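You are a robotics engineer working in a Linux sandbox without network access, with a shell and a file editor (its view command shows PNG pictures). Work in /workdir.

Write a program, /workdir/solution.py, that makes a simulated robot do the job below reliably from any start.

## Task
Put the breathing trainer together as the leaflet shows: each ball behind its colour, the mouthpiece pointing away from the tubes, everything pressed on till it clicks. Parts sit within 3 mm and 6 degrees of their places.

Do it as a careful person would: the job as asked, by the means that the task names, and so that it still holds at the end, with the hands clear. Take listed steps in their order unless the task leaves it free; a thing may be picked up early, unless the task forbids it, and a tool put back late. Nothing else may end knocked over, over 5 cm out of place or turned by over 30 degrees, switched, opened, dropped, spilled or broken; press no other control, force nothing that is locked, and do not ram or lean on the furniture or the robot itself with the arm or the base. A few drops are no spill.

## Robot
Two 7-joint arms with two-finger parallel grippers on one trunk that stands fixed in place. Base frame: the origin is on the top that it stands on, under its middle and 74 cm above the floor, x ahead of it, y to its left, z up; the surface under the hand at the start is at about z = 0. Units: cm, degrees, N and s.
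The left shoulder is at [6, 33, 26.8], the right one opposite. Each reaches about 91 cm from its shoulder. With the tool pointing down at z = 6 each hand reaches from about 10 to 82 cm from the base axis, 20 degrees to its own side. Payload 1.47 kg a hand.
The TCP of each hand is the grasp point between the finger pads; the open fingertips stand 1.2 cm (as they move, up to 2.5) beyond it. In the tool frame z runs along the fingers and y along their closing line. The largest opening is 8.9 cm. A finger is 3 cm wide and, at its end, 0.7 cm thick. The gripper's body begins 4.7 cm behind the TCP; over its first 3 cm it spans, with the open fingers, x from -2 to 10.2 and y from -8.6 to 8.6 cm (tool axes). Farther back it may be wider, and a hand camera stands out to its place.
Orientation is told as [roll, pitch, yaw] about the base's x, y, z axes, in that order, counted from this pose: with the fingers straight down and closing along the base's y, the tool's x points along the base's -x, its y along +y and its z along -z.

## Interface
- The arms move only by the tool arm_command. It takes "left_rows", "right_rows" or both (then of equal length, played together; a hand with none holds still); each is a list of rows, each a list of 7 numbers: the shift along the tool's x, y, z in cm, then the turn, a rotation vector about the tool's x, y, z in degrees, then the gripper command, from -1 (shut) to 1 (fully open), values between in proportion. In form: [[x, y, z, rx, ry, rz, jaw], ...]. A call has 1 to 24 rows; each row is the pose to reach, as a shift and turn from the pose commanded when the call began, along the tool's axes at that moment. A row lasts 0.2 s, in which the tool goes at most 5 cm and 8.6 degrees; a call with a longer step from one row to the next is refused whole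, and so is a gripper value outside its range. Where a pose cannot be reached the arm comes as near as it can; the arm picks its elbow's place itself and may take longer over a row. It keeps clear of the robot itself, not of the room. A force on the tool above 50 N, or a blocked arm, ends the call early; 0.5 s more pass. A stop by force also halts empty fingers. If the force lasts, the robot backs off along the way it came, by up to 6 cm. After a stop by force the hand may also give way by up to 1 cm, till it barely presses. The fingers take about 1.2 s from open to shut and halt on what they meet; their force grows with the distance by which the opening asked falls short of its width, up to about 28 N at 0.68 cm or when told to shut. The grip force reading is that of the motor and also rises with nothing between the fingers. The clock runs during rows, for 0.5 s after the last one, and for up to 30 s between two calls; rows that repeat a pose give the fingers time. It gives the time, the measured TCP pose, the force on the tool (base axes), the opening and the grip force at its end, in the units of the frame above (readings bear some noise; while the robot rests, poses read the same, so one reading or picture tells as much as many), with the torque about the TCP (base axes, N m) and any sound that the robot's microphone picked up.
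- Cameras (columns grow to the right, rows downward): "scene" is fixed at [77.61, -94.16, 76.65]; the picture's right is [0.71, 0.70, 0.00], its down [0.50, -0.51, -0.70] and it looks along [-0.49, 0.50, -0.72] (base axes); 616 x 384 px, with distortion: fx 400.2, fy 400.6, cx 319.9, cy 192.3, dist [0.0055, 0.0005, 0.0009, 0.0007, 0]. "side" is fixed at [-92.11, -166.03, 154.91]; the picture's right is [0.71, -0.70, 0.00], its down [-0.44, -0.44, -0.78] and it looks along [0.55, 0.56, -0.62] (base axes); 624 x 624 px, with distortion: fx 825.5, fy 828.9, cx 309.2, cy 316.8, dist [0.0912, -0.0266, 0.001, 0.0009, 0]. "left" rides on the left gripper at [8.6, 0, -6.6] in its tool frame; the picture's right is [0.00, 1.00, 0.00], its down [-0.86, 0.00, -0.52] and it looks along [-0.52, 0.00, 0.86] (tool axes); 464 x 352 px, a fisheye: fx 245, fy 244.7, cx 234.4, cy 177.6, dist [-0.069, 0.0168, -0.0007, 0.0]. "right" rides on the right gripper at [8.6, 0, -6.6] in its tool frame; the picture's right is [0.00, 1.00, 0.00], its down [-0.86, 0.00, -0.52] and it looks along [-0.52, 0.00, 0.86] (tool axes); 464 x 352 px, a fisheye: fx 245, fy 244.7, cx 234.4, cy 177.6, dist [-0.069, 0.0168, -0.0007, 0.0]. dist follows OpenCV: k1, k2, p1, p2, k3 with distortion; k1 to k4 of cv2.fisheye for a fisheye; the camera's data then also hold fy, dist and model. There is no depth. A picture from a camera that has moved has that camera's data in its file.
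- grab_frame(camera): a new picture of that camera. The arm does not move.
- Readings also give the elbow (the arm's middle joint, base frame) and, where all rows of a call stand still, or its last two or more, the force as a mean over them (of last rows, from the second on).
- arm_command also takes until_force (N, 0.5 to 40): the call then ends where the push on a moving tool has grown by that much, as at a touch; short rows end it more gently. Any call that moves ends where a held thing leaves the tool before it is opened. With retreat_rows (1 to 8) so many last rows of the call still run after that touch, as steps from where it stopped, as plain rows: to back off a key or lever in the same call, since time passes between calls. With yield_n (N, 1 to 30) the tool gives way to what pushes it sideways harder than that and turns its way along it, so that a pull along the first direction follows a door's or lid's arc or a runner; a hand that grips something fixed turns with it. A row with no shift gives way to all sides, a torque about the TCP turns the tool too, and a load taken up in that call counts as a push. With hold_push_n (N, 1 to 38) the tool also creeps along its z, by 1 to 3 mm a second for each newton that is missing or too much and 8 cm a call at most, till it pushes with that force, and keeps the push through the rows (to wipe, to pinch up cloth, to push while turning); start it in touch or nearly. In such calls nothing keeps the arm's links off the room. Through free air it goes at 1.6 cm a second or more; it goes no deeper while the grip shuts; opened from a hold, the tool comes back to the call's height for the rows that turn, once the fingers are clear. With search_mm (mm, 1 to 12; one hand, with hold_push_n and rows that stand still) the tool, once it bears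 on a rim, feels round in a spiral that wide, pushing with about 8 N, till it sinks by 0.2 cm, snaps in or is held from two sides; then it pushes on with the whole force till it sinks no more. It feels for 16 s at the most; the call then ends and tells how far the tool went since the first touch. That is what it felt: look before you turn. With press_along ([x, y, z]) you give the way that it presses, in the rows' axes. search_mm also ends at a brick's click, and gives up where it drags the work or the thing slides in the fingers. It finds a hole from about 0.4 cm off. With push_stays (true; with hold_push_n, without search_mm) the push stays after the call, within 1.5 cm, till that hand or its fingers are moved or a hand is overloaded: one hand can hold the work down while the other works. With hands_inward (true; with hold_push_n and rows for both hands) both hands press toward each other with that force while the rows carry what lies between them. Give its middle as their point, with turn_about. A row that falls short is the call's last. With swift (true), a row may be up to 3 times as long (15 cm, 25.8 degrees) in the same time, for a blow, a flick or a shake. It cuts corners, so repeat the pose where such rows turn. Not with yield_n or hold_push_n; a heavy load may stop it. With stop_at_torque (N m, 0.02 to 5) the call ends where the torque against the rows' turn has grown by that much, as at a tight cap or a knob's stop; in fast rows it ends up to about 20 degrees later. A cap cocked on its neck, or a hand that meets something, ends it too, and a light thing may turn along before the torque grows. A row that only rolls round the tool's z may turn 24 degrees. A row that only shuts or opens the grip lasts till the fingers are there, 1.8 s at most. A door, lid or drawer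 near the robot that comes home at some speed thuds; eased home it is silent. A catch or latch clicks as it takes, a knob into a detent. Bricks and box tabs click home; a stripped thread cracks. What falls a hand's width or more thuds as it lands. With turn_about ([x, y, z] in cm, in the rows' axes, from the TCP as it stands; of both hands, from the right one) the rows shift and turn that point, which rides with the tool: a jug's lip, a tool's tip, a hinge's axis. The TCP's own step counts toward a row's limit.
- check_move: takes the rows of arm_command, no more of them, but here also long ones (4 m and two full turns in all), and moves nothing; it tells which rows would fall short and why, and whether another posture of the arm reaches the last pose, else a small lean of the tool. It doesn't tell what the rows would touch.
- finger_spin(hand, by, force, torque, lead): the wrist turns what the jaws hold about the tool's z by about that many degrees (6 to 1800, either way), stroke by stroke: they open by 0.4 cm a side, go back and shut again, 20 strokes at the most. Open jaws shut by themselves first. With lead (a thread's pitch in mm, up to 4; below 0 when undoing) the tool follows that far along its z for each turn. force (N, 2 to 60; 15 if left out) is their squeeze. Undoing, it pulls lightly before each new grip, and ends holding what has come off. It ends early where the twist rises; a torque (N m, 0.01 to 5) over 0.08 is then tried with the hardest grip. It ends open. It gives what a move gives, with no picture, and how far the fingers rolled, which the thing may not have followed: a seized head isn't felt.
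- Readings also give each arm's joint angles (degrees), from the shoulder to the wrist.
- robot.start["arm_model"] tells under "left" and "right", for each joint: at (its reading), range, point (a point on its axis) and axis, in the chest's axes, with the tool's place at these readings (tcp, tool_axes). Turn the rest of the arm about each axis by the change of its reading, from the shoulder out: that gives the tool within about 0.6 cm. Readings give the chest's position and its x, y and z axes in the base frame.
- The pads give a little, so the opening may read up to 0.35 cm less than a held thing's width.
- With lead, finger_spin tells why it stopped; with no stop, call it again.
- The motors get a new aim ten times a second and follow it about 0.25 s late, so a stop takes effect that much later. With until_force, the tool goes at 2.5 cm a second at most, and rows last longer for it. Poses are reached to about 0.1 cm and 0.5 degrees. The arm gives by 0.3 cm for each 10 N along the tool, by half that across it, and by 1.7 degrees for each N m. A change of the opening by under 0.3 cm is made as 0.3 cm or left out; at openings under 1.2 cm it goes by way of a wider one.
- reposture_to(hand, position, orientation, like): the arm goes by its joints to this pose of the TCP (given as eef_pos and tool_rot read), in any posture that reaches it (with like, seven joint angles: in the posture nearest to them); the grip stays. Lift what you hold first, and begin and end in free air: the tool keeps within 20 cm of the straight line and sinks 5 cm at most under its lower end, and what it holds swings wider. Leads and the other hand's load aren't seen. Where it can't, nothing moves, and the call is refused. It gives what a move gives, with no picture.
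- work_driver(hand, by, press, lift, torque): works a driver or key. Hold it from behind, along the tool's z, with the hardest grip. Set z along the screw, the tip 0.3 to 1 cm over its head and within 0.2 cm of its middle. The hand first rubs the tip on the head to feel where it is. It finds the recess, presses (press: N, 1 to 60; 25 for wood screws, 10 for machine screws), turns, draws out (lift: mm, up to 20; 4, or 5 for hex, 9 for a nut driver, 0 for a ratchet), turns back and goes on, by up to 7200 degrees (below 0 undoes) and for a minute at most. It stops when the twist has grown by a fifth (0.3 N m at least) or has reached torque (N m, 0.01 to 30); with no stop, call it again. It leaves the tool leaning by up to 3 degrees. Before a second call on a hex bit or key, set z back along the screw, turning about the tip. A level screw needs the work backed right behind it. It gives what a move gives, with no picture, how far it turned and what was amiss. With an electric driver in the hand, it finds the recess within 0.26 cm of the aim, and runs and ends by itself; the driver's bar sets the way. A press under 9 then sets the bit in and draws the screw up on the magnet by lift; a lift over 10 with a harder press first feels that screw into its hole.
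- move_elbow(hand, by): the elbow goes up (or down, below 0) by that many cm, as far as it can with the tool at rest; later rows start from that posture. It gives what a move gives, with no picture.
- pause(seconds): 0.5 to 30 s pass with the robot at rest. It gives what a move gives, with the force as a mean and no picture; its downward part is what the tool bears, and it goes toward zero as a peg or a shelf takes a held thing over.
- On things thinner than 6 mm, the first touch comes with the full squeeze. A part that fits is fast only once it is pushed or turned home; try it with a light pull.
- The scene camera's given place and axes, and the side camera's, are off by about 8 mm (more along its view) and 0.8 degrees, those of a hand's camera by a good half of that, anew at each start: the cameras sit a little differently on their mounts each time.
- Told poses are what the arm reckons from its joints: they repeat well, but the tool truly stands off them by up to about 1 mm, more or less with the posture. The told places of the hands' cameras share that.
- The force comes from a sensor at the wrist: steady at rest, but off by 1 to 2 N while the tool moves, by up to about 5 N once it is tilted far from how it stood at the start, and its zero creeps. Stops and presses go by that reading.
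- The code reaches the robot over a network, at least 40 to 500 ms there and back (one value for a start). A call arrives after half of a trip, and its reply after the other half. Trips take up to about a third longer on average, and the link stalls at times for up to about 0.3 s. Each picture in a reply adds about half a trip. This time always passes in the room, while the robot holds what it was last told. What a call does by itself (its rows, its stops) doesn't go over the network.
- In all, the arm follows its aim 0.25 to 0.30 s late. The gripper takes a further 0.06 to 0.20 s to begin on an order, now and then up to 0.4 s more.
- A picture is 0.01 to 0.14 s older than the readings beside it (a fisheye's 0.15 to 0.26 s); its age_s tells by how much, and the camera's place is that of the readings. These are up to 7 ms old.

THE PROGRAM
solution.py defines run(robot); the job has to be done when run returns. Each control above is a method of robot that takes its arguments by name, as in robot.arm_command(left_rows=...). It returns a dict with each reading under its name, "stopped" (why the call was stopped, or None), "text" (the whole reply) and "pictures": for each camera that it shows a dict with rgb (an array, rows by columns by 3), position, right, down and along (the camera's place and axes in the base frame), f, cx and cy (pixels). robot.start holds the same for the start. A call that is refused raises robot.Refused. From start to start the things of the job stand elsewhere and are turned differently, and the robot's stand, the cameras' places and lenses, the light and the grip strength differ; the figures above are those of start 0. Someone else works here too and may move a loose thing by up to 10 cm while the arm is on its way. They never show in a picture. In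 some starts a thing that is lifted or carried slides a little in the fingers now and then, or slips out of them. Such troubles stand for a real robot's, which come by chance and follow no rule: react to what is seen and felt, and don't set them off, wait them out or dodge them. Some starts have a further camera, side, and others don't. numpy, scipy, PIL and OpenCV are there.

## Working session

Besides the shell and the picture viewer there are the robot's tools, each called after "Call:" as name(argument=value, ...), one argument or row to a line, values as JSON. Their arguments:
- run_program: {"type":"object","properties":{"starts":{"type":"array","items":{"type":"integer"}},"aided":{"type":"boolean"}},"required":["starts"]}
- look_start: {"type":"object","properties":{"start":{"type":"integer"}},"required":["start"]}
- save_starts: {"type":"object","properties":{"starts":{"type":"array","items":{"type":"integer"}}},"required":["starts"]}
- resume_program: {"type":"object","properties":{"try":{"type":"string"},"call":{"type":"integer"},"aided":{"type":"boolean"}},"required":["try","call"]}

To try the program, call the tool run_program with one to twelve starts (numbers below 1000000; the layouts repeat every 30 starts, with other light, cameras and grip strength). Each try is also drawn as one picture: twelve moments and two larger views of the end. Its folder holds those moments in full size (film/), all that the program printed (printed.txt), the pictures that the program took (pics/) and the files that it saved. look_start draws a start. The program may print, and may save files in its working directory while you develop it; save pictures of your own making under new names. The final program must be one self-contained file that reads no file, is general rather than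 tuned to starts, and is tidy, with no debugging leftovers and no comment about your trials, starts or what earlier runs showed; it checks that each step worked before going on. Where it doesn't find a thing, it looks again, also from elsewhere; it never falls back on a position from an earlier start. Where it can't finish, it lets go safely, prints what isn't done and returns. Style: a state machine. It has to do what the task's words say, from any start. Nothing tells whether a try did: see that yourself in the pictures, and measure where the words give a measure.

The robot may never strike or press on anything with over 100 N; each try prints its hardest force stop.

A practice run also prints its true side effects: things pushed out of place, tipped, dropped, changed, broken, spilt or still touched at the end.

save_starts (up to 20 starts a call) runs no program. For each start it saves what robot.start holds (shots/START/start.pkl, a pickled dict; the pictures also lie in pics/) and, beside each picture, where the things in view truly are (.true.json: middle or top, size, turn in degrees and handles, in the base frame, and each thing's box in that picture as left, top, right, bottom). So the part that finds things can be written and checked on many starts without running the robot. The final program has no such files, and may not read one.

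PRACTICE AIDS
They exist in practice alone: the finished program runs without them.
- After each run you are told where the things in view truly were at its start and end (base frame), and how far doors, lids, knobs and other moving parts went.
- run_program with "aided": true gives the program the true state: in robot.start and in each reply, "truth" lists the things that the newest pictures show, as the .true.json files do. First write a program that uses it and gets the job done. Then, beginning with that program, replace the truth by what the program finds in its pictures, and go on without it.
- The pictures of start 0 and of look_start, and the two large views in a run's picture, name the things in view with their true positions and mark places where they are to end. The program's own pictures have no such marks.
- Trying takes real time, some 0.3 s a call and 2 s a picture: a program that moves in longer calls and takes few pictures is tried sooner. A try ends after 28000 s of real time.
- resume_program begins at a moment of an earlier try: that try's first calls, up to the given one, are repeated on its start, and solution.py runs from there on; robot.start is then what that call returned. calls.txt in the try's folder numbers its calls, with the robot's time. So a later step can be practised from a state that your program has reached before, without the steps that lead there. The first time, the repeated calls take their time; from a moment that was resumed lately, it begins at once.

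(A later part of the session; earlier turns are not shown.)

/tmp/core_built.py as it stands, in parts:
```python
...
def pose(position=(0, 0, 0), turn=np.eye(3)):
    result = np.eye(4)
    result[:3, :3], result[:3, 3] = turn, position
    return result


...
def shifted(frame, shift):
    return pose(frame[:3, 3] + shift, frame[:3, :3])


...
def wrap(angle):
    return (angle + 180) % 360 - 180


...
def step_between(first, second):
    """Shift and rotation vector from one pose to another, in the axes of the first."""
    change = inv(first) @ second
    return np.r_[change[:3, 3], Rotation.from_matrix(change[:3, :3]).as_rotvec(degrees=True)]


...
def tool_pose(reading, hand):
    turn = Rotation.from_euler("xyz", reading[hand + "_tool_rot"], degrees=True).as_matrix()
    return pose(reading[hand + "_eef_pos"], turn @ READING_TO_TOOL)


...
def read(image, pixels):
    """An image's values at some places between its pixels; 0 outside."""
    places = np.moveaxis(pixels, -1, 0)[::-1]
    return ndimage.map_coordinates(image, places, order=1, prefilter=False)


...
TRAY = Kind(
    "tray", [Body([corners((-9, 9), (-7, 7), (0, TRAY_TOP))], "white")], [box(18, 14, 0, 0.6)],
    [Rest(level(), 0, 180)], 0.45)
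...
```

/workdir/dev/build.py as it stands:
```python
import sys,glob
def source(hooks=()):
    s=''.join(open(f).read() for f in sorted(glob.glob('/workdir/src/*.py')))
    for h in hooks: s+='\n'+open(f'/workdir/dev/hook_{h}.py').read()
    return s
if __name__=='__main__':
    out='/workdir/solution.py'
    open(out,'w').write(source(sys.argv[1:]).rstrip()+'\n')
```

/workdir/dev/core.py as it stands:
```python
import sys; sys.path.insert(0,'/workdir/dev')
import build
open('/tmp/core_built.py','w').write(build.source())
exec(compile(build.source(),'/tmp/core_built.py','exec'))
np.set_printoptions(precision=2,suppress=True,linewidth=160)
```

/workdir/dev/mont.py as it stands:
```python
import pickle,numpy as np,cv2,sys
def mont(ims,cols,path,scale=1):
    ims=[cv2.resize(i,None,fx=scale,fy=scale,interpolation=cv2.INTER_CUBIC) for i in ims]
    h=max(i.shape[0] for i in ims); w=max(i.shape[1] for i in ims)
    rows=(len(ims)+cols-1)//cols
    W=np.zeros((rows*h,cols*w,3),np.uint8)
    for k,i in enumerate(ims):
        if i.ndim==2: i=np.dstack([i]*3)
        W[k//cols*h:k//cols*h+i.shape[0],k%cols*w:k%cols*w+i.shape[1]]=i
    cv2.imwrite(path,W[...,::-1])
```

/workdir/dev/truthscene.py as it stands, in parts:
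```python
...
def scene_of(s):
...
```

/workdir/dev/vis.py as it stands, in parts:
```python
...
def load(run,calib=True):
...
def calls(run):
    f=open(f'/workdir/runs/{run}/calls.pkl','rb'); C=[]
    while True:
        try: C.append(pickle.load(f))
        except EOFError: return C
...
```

Call:
resume_program(
  try="013_start31",
  call=62,
  aided=true,
)

```text
start 31: the program ran to its end; ended at 112 s after 5 calls; force stops 0; side effects: breath tube3 is still touched; picture: runs/014_start31/film.png
truly, at the start (base frame, cm): trainer base middle [15.2, -50.3, 6.9], turned -56.0 degrees; red ball middle [26.8, -30.6, 1.7], turned 151.0 degrees; yellow ball middle [32.6, -20.1, 1.7], turned 151.0 degrees; green ball middle [29.7, -25.4, 1.7], turned 151.0 degrees; clear tube middle [39.6, -24.0, 6.4], turned 151.0 degrees; clear tube middle [36.7, -29.3, 6.4], turned 151.0 degrees; clear tube middle [33.8, -34.5, 6.4], turned 151.0 degrees; trainer cover middle [33.4, -53.0, 0.9], turned 72.0 degrees; air filter middle [19.8, -63.8, 1.9], turned 168.0 degrees; mouthpiece middle [33.2, -72.8, 1.6], turned -99.0 degrees; red lead middle [38.4, -1.3, 0.2]; blue lead middle [38.5, -10.3, 0.2]; lead chart middle [59.1, 16.0, 8.9], turned -90.0 degrees; filter holder middle [27.0, -64.0, 0.5], turned -90.0 degrees; red plug middle [23.7, -3.6, 0.6], turned -90.0 degrees; red plug middle [23.7, 1.0, 0.6], turned -90.0 degrees
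truly, at the end (base frame, cm): trainer base middle [15.1, -50.1, 6.9], turned -56.0 degrees; red ball middle [26.8, -30.6, 1.7], turned 151.0 degrees; yellow ball middle [32.6, -20.1, 1.7], turned 151.0 degrees; green ball middle [29.7, -25.4, 1.7], turned 151.0 degrees; clear tube middle [39.6, -24.0, 6.4], turned 151.0 degrees; clear tube middle [36.7, -29.3, 6.4], turned 151.0 degrees; clear tube middle [14.4, -44.7, 7.4], turned 51.0 degrees; trainer cover middle [33.4, -53.0, 0.9], turned 72.0 degrees; air filter middle [19.8, -63.8, 1.9], turned 168.0 degrees; mouthpiece middle [33.2, -72.8, 1.6], turned -99.0 degrees; filter holder middle [27.0, -64.0, 0.5], turned -90.0 degrees; peg drainer middle [33.2, -27.3, 1.0], turned -119.0 degrees; blue plug middle [23.7, -12.6, 0.6], turned -90.0 degrees; blue plug middle [23.7, -8.0, 0.6], turned -90.0 degrees; blue lead middle [38.5, -10.3, 0.2]; red plug middle [23.7, -3.6, 0.6], turned -90.0 degrees
before [('trainer base', [15.2, -50.3, 6.9], -56.0, 0), ('clear tube', [39.6, -24.0, 6.4], 151.0, 0), ('clear tube', [36.7, -29.3, 6.4], 151.0, 0), ('clear tube', [14.6, -45.0, 8.3], 51.0, 1), ('trainer cover', [33.4, -53.0, 0.9], 72.0, 0), ('air filter', [19.8, -63.8, 1.9], 168.0, 0), ('mouthpiece', [33.2, -72.8, 1.6], -99.0, 0)]
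103.5 [14.75, -45.17, 13.04] [-0.2, 0.3, 1.0] stopped in row 7 (right hand): the force on the tool changed by as much as was asked; the commanded pose now lies on the row's line, as far along as the tool got
t: 112.1
right_eef_pos: [14.53, -44.88, 12.31]
right_tool_rot: [-0.1, -10.4, 125.0]
right_ft_force: [-0.9, 1.9, 2.4]
right_mean force: [-1.07, 0.42, 8.54]
right_torque: [-0.09, -0.05, 0.02]
right_finger_gap: 2.72
right_finger_force: 28.3
right_joint angles: [-52.9, -59.3, -1.9, 175.8, -1.4, 74.0, 1.8]
right_elbow: [-7.7, -15.08, 46.31]
right joints allow a turn about the tool's z of: [160.0, -160.0]
the right tool went since the first touch: [-0.25, 0.33, -0.72]
heard: snap
stopped in row 4 (right hand): it sank and bears again, or is held from two sides; the commanded pose is now the measured one
after [('trainer base', [15.1, -50.1, 6.9], -56.0, 0), ('clear tube', [39.6, -24.0, 6.4], 151.0, 0), ('clear tube', [36.7, -29.3, 6.4], 151.0, 0), ('clear tube', [14.4, -44.7, 7.4], 51.0, 0), ('trainer cover', [33.4, -53.0, 0.9], 72.0, 0), ('air filter', [19.8, -63.8, 1.9], 168.0, 0), ('mouthpiece', [33.2, -72.8, 1.6], -99.0, 0)]
```

```bash
cd /workdir && grep -n -B7 -A12 "fell short" runs/013_start32/log.txt | cut -c1-200; cd dev; python3 - <<'E'
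from vis import *
C=calls('013_start32')
import re
n0=int(re.search(r'fell short of a pose \| call (\d+)',open('/workdir/runs/013_start32/log.txt').read())[1])
for n in range(n0-10,min(n0+4,len(C))):
    c=C[n]
    if c[0]=='grab_frame': continue
    r=c[2]
    if isinstance(r,str): print(n,c[0],r); continue
    print(n,c[0],{k:(np.round(v,1).tolist() if k!='right_rows' else (len(v),np.round(v[-1],1).tolist())) for k,v in c[1].items() if k!='hand'},r['right_eef_pos'],r['right_tool_rot'],r['right_joint angles'],r['stopped'], [l for l in r['text'].split('\n') if not l.startswith(('left','right_','chest','t:','right joints'))])
E
```

```text
92-   track tube False 0.31/90 err [0.08 0.06 0.02] tilt 0.0/0
93-   !! Trouble the tube is not where it was | call 191 tool [25.75 16.72 26.79] gap 4.44 None None
94-RECOVER call 191 t None cpu 17
95-CHOOSE call 191 t None cpu 17
96-   plan ('tube', True, 'lean 0>0 cost 0.0', '[22.69 21.86 0.66]', '[15.40 -6.05 1.65]')
97-PICK call 191 t None cpu 19
98-   track tube True 0.62/101 err [-0.16 0.12 -0.50] tilt 0.0/0
99:   !! Trouble the arm fell short of a pose | call 199 tool [22.63 21.86 24.43] gap 4.44 None [0.2, -0.7, -0.5]
100-RECOVER call 199 t 304.8 cpu 19
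101-CHOOSE call 199 t 304.8 cpu 19
102-   plan ('tube', True, 'lean 0>0 cost 0.1', '[22.44 22.02 0.15]', '[15.40 -6.05 1.65]')
103-PICK call 199 t 304.8 cpu 21
104-   !! Trouble there is no clear way for the arm | call 205 tool [22.49 22.05 36.73] gap 4.44 None [0.0, -0.6, -0.8]
105-RECOVER call 205 t 313.4 cpu 21
106-CHOOSE call 205 t 313.4 cpu 21
107-   plan ('tube', True, 'lean 0>0 cost 0.1', '[22.44 22.02 0.15]', '[15.40 -6.05 1.65]')
108-PICK call 205 t 313.4 cpu 23
109-   !! Trouble there is no clear way for the arm | call 209 tool [22.48 22.03 36.74] gap 4.44 None [-0.1, -0.7, -0.5]
110-RECOVER call 209 t 317.4 cpu 23
111-CHOOSE call 209 t 317.4 cpu 23
189 reposture_to {'position': [25.8, 16.8, 26.8], 'orientation': [0.0, 0.0, 120.0], 'like': [70.3, 11.5, -2.2, 96.2, 0.5, 72.3, 128.0]} [25.78, 16.73, 26.74] [0.0, 0.2, 119.8] [67.7, 11.5, 0.8, 96.2, -0.3, 72.4, 128.7] None []
190 pause {'seconds': 0.5} [25.75, 16.72, 26.79] [-0.1, 0.1, 119.9] [67.7, 11.4, 0.8, 96.3, -0.3, 72.3, 128.6] None []
192 arm_command {'right_rows': (2, [0.0, 0.0, 0.0, 0.0, 0.0, 0.0, -0.0])} [25.75, 16.72, 26.78] [-0.1, 0.1, 119.9] [67.7, 11.4, 0.8, 96.3, -0.3, 72.3, 128.6] None []
193 reposture_to {'position': [22.7, 21.9, 26.8], 'orientation': [-0.0, 0.0, 165.0], 'like': [73.4, 19.3, -0.3, 85.5, 0.1, 75.2, 88.0]} [22.65, 21.81, 26.78] [0.2, 0.1, 164.9] [73.5, 19.3, -0.5, 85.4, 0.0, 75.4, 88.2] None []
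194 pause {'seconds': 0.5} [22.66, 21.78, 26.8] [0.1, 0.1, 164.8] [73.5, 19.2, -0.5, 85.5, 0.1, 75.3, 88.3] None []
196 arm_command {'right_rows': (6, [-0.3, -0.2, 11.8, 0.1, -0.1, -0.2, -0.0]), 'until_force': 6.0} [22.62, 21.87, 24.41] [0.1, 0.1, 164.8] [73.4, 19.8, -0.3, 88.7, 0.0, 71.7, 88.4] None ['right hand out of reach, approached as far as the arm can: row 2 (row 2: the arm would meet the other arm; short by 1.6 cm and 0.0 degrees)']
197 arm_command {'right_rows': (5, [-0.2, -0.1, 9.4, 0.0, -0.0, 0.0, -0.0]), 'until_force': 6.0} [22.62, 21.86, 24.44] [0.1, 0.1, 164.8] [73.4, 19.7, -0.3, 88.7, 0.0, 71.7, 88.4] None ['right hand out of reach, approached as far as the arm can: row 1 (row 1: the arm would meet the other arm; short by 1.9 cm and 0.0 degrees)']
198 arm_command {'right_rows': (5, [-0.2, -0.1, 9.4, 0.0, -0.0, 0.0, -0.0]), 'until_force': 6.0} [22.62, 21.86, 24.43] [0.1, 0.1, 164.8] [73.4, 19.7, -0.3, 88.7, 0.0, 71.7, 88.4] None ['right hand out of reach, approached as far as the arm can: row 1 (row 1: the arm would meet the other arm; short by 1.9 cm and 0.0 degrees)']
199 arm_command {'right_rows': (5, [-0.2, -0.1, 9.4, 0.0, -0.0, 0.0, -0.0]), 'until_force': 6.0} [22.63, 21.86, 24.43] [0.1, 0.1, 164.8] [73.4, 19.7, -0.3, 88.7, 0.0, 71.7, 88.4] None ['right hand out of reach, approached as far as the arm can: row 1 (row 1: the arm would meet the other arm; short by 1.9 cm and 0.0 degrees)']
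200 arm_command {'right_rows': (2, [0.0, 0.0, 0.0, 0.0, 0.0, 0.0, -0.0])} [22.63, 21.86, 24.43] [0.1, 0.1, 164.8] [73.4, 19.7, -0.3, 88.7, 0.0, 71.7, 88.4] None []
201 reposture_to it found no way there; nothing moved
202 reposture_to {'position': [16.2, 1.2, 39.0], 'orientation': [0.0, 0.0, -105.0], 'like': [73.4, -22.0, 0.0, 112.0, 0.0, 90.0, -1.7]} [16.22, 1.24, 39.04] [0.0, 0.2, -104.8] [71.3, -22.2, 1.6, 112.2, 0.6, 89.8, -2.5] None []
```

View /workdir/runs/013_start32/film.png

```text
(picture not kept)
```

```bash
cd /workdir/dev && python3 - <<'E'
from truthscene import *
for s in range(30):
    sc=scene_of(s); ys=[(round(t.pose[1,3]),round(t.pose[0,3]),t.kind.name[:4]) for t in sc.loose if t.kind is not TRAY]
    print(s,max(ys),min(ys),end=' | ' if s%3<2 else '\n')
E
ls /workdir/shots/*/pics/*side.png | wc -l
```

```text
0 (-19, 26, 'yell') (-79, 46, 'cove') | 1 (-20, 33, 'yell') (-73, 34, 'mout') | 2 (22, 23, 'tube') (-25, 28, 'cove')
3 (-20, 38, 'tube') (-76, 22, 'mout') | 4 (-18, 15, 'yell') (-75, 44, 'cove') | 5 (14, 20, 'tube') (-42, 13, 'mout')
6 (-19, 23, 'yell') (-72, 28, 'mout') | 7 (18, 31, 'tube') (-24, 38, 'cove') | 8 (-15, 29, 'yell') (-69, 25, 'mout')
9 (-4, 20, 'tube') (-61, 36, 'cove') | 10 (-15, 26, 'tube') (-66, 28, 'mout') | 11 (-21, 25, 'tube') (-74, 25, 'mout')
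12 (-24, 28, 'tube') (-82, 23, 'mout') | 13 (-20, 28, 'tube') (-76, 37, 'cove') | 14 (-17, 30, 'yell') (-72, 17, 'mout')
15 (15, 16, 'yell') (-40, 15, 'mout') | 16 (-19, 24, 'yell') (-76, 21, 'mout') | 17 (-24, 26, 'tube') (-74, 11, 'mout')
18 (14, 22, 'tube') (-47, 24, 'filt') | 19 (-10, 21, 'tube') (-57, 18, 'mout') | 20 (-23, 22, 'yell') (-73, 20, 'mout')
21 (-10, 17, 'yell') (-69, 14, 'filt') | 22 (6, 18, 'tube') (-48, 20, 'mout') | 23 (-26, 25, 'tube') (-77, 15, 'cove')
24 (1, 22, 'tube') (-54, 53, 'cove') | 25 (-16, 23, 'yell') (-71, 40, 'cove') | 26 (-19, 22, 'yell') (-76, 44, 'cove')
27 (-24, 27, 'tube') (-78, 22, 'mout') | 28 (-10, 23, 'tube') (-66, 24, 'mout') | 29 (-17, 26, 'yell') (-68, 37, 'mout')
30
```

```bash
cd /workdir/dev && python3 - <<'E'
import cv2,glob,json,numpy as np
ims=[cv2.resize(cv2.imread(f'/workdir/shots/{s}/pics/000_side.png'),(420,420),interpolation=cv2.INTER_AREA) for s in (0,2,5,7,15,18)]
cv2.imwrite('/tmp/m.png',np.vstack([np.hstack(ims[:3]),np.hstack(ims[3:])]))
import pickle
for s in range(30):
    S=pickle.load(open(f'/workdir/shots/{s}/start.pkl','rb'))
    print(s,np.round(S['pictures']['scene']['position']),S['left_eef_pos'],S['left_joint angles'][0],end=' | ' if s%2==0 else '\n')
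print(S['arm_model']['left'])
E
```

```text
0 [ 78. -94.  77.] [46.21, -1.95, 30.85] 30.8 | 1 [ 70. -54.  94.] [46.24, -2.1, 35.2] 37.3
2 [-25.  41.  74.] [40.33, 22.72, 29.16] 81.6 | 3 [-33. -93.  63.] [38.77, -5.42, 31.61] 44.4
4 [39.  9. 88.] [45.77, -6.69, 23.13] 38.0 | 5 [-18.  25.  87.] [38.17, 8.88, 33.12] 48.1
6 [  21. -113.   71.] [46.16, -2.6, 32.08] 31.2 | 7 [-19.  40.  74.] [40.88, 21.61, 31.75] 83.5
8 [ 95. -43. 114.] [45.46, -8.74, 28.05] 41.6 | 9 [ 80. -61.  74.] [45.71, -7.26, 23.09] 33.4
10 [ 8. 11. 86.] [39.05, -3.12, 28.84] 42.7 | 11 [ 90. -78.  62.] [38.83, -4.84, 29.76] 43.9
12 [ 83. -32.  82.] [39.04, -3.32, 28.84] 43.5 | 13 [ 68. -81.  90.] [49.9, -0.61, 33.29] 21.8
14 [ 52. -95.  79.] [46.27, -1.08, 27.91] 33.5 | 15 [-7. 32. 85.] [38.89, 4.23, 29.34] 40.4
16 [  46. -104.   72.] [39.01, -4.25, 28.86] 43.4 | 17 [ 52. -91.  87.] [39.05, -2.76, 33.59] 42.9
18 [36. 50. 72.] [46.28, 1.13, 29.01] 27.8 | 19 [  18. -101.   67.] [38.83, -5.03, 29.14] 45.0
20 [   9. -116.   66.] [52.33, -0.37, 26.25] 17.6 | 21 [19. 25. 83.] [46.22, -1.23, 29.07] 25.0
22 [-11.  35.  77.] [38.92, -4.15, 33.69] 44.1 | 23 [ 75. -98.  63.] [45.44, -8.85, 29.63] 42.7
24 [ 85. -27.  86.] [38.45, -7.51, 34.81] 48.3 | 25 [ 5. 24. 81.] [53.98, -0.39, 25.2] 15.8
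26 [   5. -145.   85.] [45.49, -8.42, 26.54] 41.1 | 27 [   4. -112.   69.] [39.01, -3.35, 27.49] 42.8
28 [ 84. -36.  86.] [54.16, -1.87, 25.38] 19.9 | 29 [ 69. -63.  90.] [46.15, -2.95, 31.77] 31.2
{'at': [31.23, 12.29, 12.22, 87.26, -2.61, 80.72, -136.42], 'range': [[-175.0, 175.0], [-116.0, 118.0], [-175.0, 175.0], [-3.0, 181.0], [-175.0, 175.0], [-95.0, 178.0], [-175.0, 175.0]], 'point': [[6.0, 33.0, 0.0], [6.0, 33.0, 0.0], [11.33, 29.77, 28.63], [15.04, 26.22, 27.54], [40.67, 2.3, 29.66], [40.67, 2.3, 29.66], [46.17, -2.94, 19.96]], 'axis': [[0.0, 0.0, -1.0], [0.5185, 0.8551, 0.0], [-0.1821, 0.1104, -0.9771], [0.6836, 0.7284, -0.0451], [-0.7147, 0.6807, 0.1611], [0.6897, 0.7241, -0.0001], [0.0, 0.0002, 1.0]], 'slides': [False, False, False, False, False, False, False], 'tcp': [46.17, -2.95, 4.98], 'tool_axes': [[-1.0, 0.0003, 0.0], [0.0003, 1.0, -0.0002], [0.0, -0.0002, -1.0]]}
```

View /tmp/m.png

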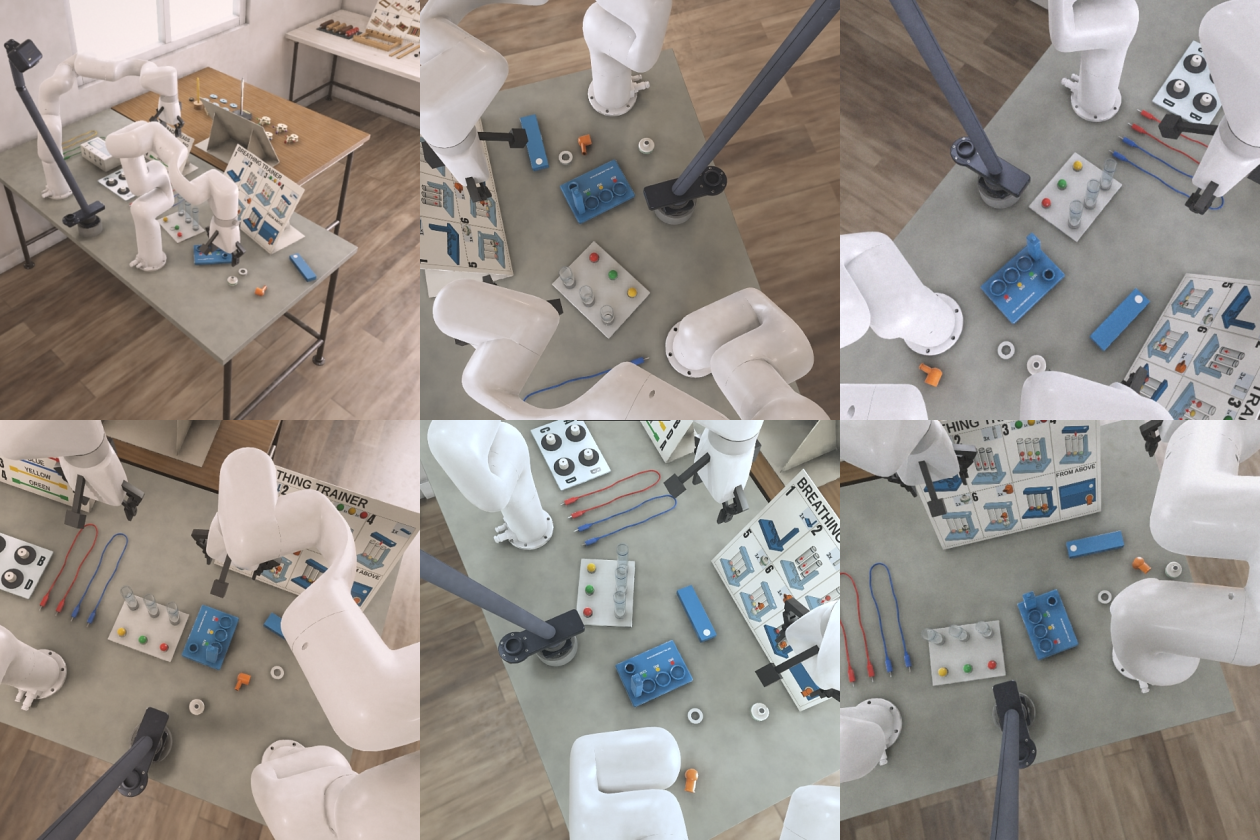

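```bash
cd /workdir && cat > dev/hook_search.py <<'E'
def run(robot):
    r=robot.pause(seconds=0.5); tool=tool_pose(r,'right')
    def reachable(goal):
        t=robot.check_move(right_rows=[[*map(float,step_between(tool,goal)),0.]])['text']
        return t
    print(reachable(shifted(tool,(0,0,-14)))[-500:])
    for head,rad,z in((53,33.6,42),(55,47,42),(80,40,50),(110,40,50),(25,47,42)):
        p=[6+rad*np.cos(np.radians(head)),33+rad*np.sin(np.radians(head)),z]
        try: r=robot.reposture_to(hand='left',position=[float(x) for x in p],orientation=[0,0,float(wrap(head-180))],like=[-head,0,0,100,0,90,0])
        except robot.Refused as e: print(head,e); continue
        out=[]
        for x,y,zz in((22.6,21.9,12),(22.6,26,12),(22.6,30,12),(19,22,12),(15.7,17.8,2),(12,17,2),(15,22,2)):
            t=reachable(pose((x,y,zz),tool[:3,:3])); out.append('M' if 'meet' in t else 's' if 'short by' in t else '.')
        print(head,rad,z,r['left_joint angles'],r['left_elbow'],''.join(out))
E
python3 dev/build.py search
```

```text
(no output)
```

Call:
resume_program(
  try="013_start32",
  call=195,
)

```text
start 32: the program ran to its end; ended at 315 s after 42 calls; force stops 0; side effects: none; picture: runs/015_start32/film.png
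truly, at the start (base frame, cm): trainer base middle [16.8, -8.2, 6.9], turned 12.0 degrees; red ball middle [21.9, 7.5, 1.7], turned -149.0 degrees; yellow ball middle [15.7, 17.8, 1.7], turned -149.0 degrees; green ball middle [18.8, 12.6, 1.7], turned -149.0 degrees; clear tube middle [22.6, 21.9, 6.4], turned -149.0 degrees; clear tube middle [25.7, 16.7, 6.4], turned -149.0 degrees; clear tube middle [28.8, 11.6, 6.4], turned -149.0 degrees; trainer cover middle [28.4, -25.0, 0.9], turned 89.0 degrees; air filter middle [2.2, -15.9, 1.9], turned 179.0 degrees; mouthpiece middle [16.4, -20.8, 1.2], turned 8.0 degrees; leaflet middle [49.9, -15.1, 13.3], turned -91.0 degrees; blue lead middle [33.5, 34.7, 0.2]; filter holder middle [22.0, -19.0, 0.5], turned -90.0 degrees; red lead middle [33.4, 43.7, 0.2]; peg drainer middle [22.3, 14.7, 1.0], turned -59.0 degrees; blue plug middle [18.7, 32.4, 0.6], turned -90.0 degrees
truly, at the end (base frame, cm): trainer base middle [16.9, -8.2, 6.9], turned 11.0 degrees; red ball middle [21.9, 7.5, 1.7], turned -149.0 degrees; yellow ball middle [15.7, 17.8, 1.7], turned -149.0 degrees; green ball middle [18.8, 12.6, 1.7], turned -149.0 degrees; clear tube middle [22.6, 21.9, 6.4], turned -149.0 degrees; clear tube middle [25.7, 16.7, 6.4], turned -149.0 degrees; clear tube middle [11.6, -6.8, 7.4], turned 87.0 degrees; trainer cover middle [28.4, -25.0, 0.9], turned 89.0 degrees; air filter middle [2.2, -15.9, 1.9], turned 179.0 degrees; mouthpiece middle [16.4, -20.8, 1.2], turned 8.0 degrees; peg drainer middle [22.3, 14.7, 1.0], turned -59.0 degrees; blue plug middle [18.7, 32.4, 0.6], turned -90.0 degrees; blue plug middle [18.7, 37.0, 0.6], turned -90.0 degrees; blue lead middle [33.5, 34.7, 0.2]; red plug middle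 [18.7, 41.4, 0.6], turned -90.0 degrees; red plug middle [18.7, 46.0, 0.6], turned -90.0 degrees
right hand would fall short: row 1 (row 1: the arm would meet the other arm; short by 11.4 cm and 0.0 degrees; another posture of the arm reaches the last pose)
53 33.6 42 [-52.3, -24.5, -0.5, 108.9, -0.3, 95.4, 0.3] [1.49, 27.2, 55.59] .MMMMMM
55 47 42 [-52.4, 1.3, -2.7, 83.7, 0.0, 95.0, -0.2] [9.4, 37.8, 56.0] .MMMMMM
80 40 50 [-76.0, -5.8, -3.4, 77.3, -0.4, 108.3, 0.4] [6.2, 35.3, 56.48] .MM...M
110 40 50 [-105.5, -5.7, -4.1, 77.3, -0.3, 108.5, 0.6] [5.0, 35.09, 56.5] ..M....
25 47 42 [-30.3, 1.6, 5.5, 83.1, -0.3, 95.5, 0.3] [11.49, 35.59, 55.89] ...M.MM
```

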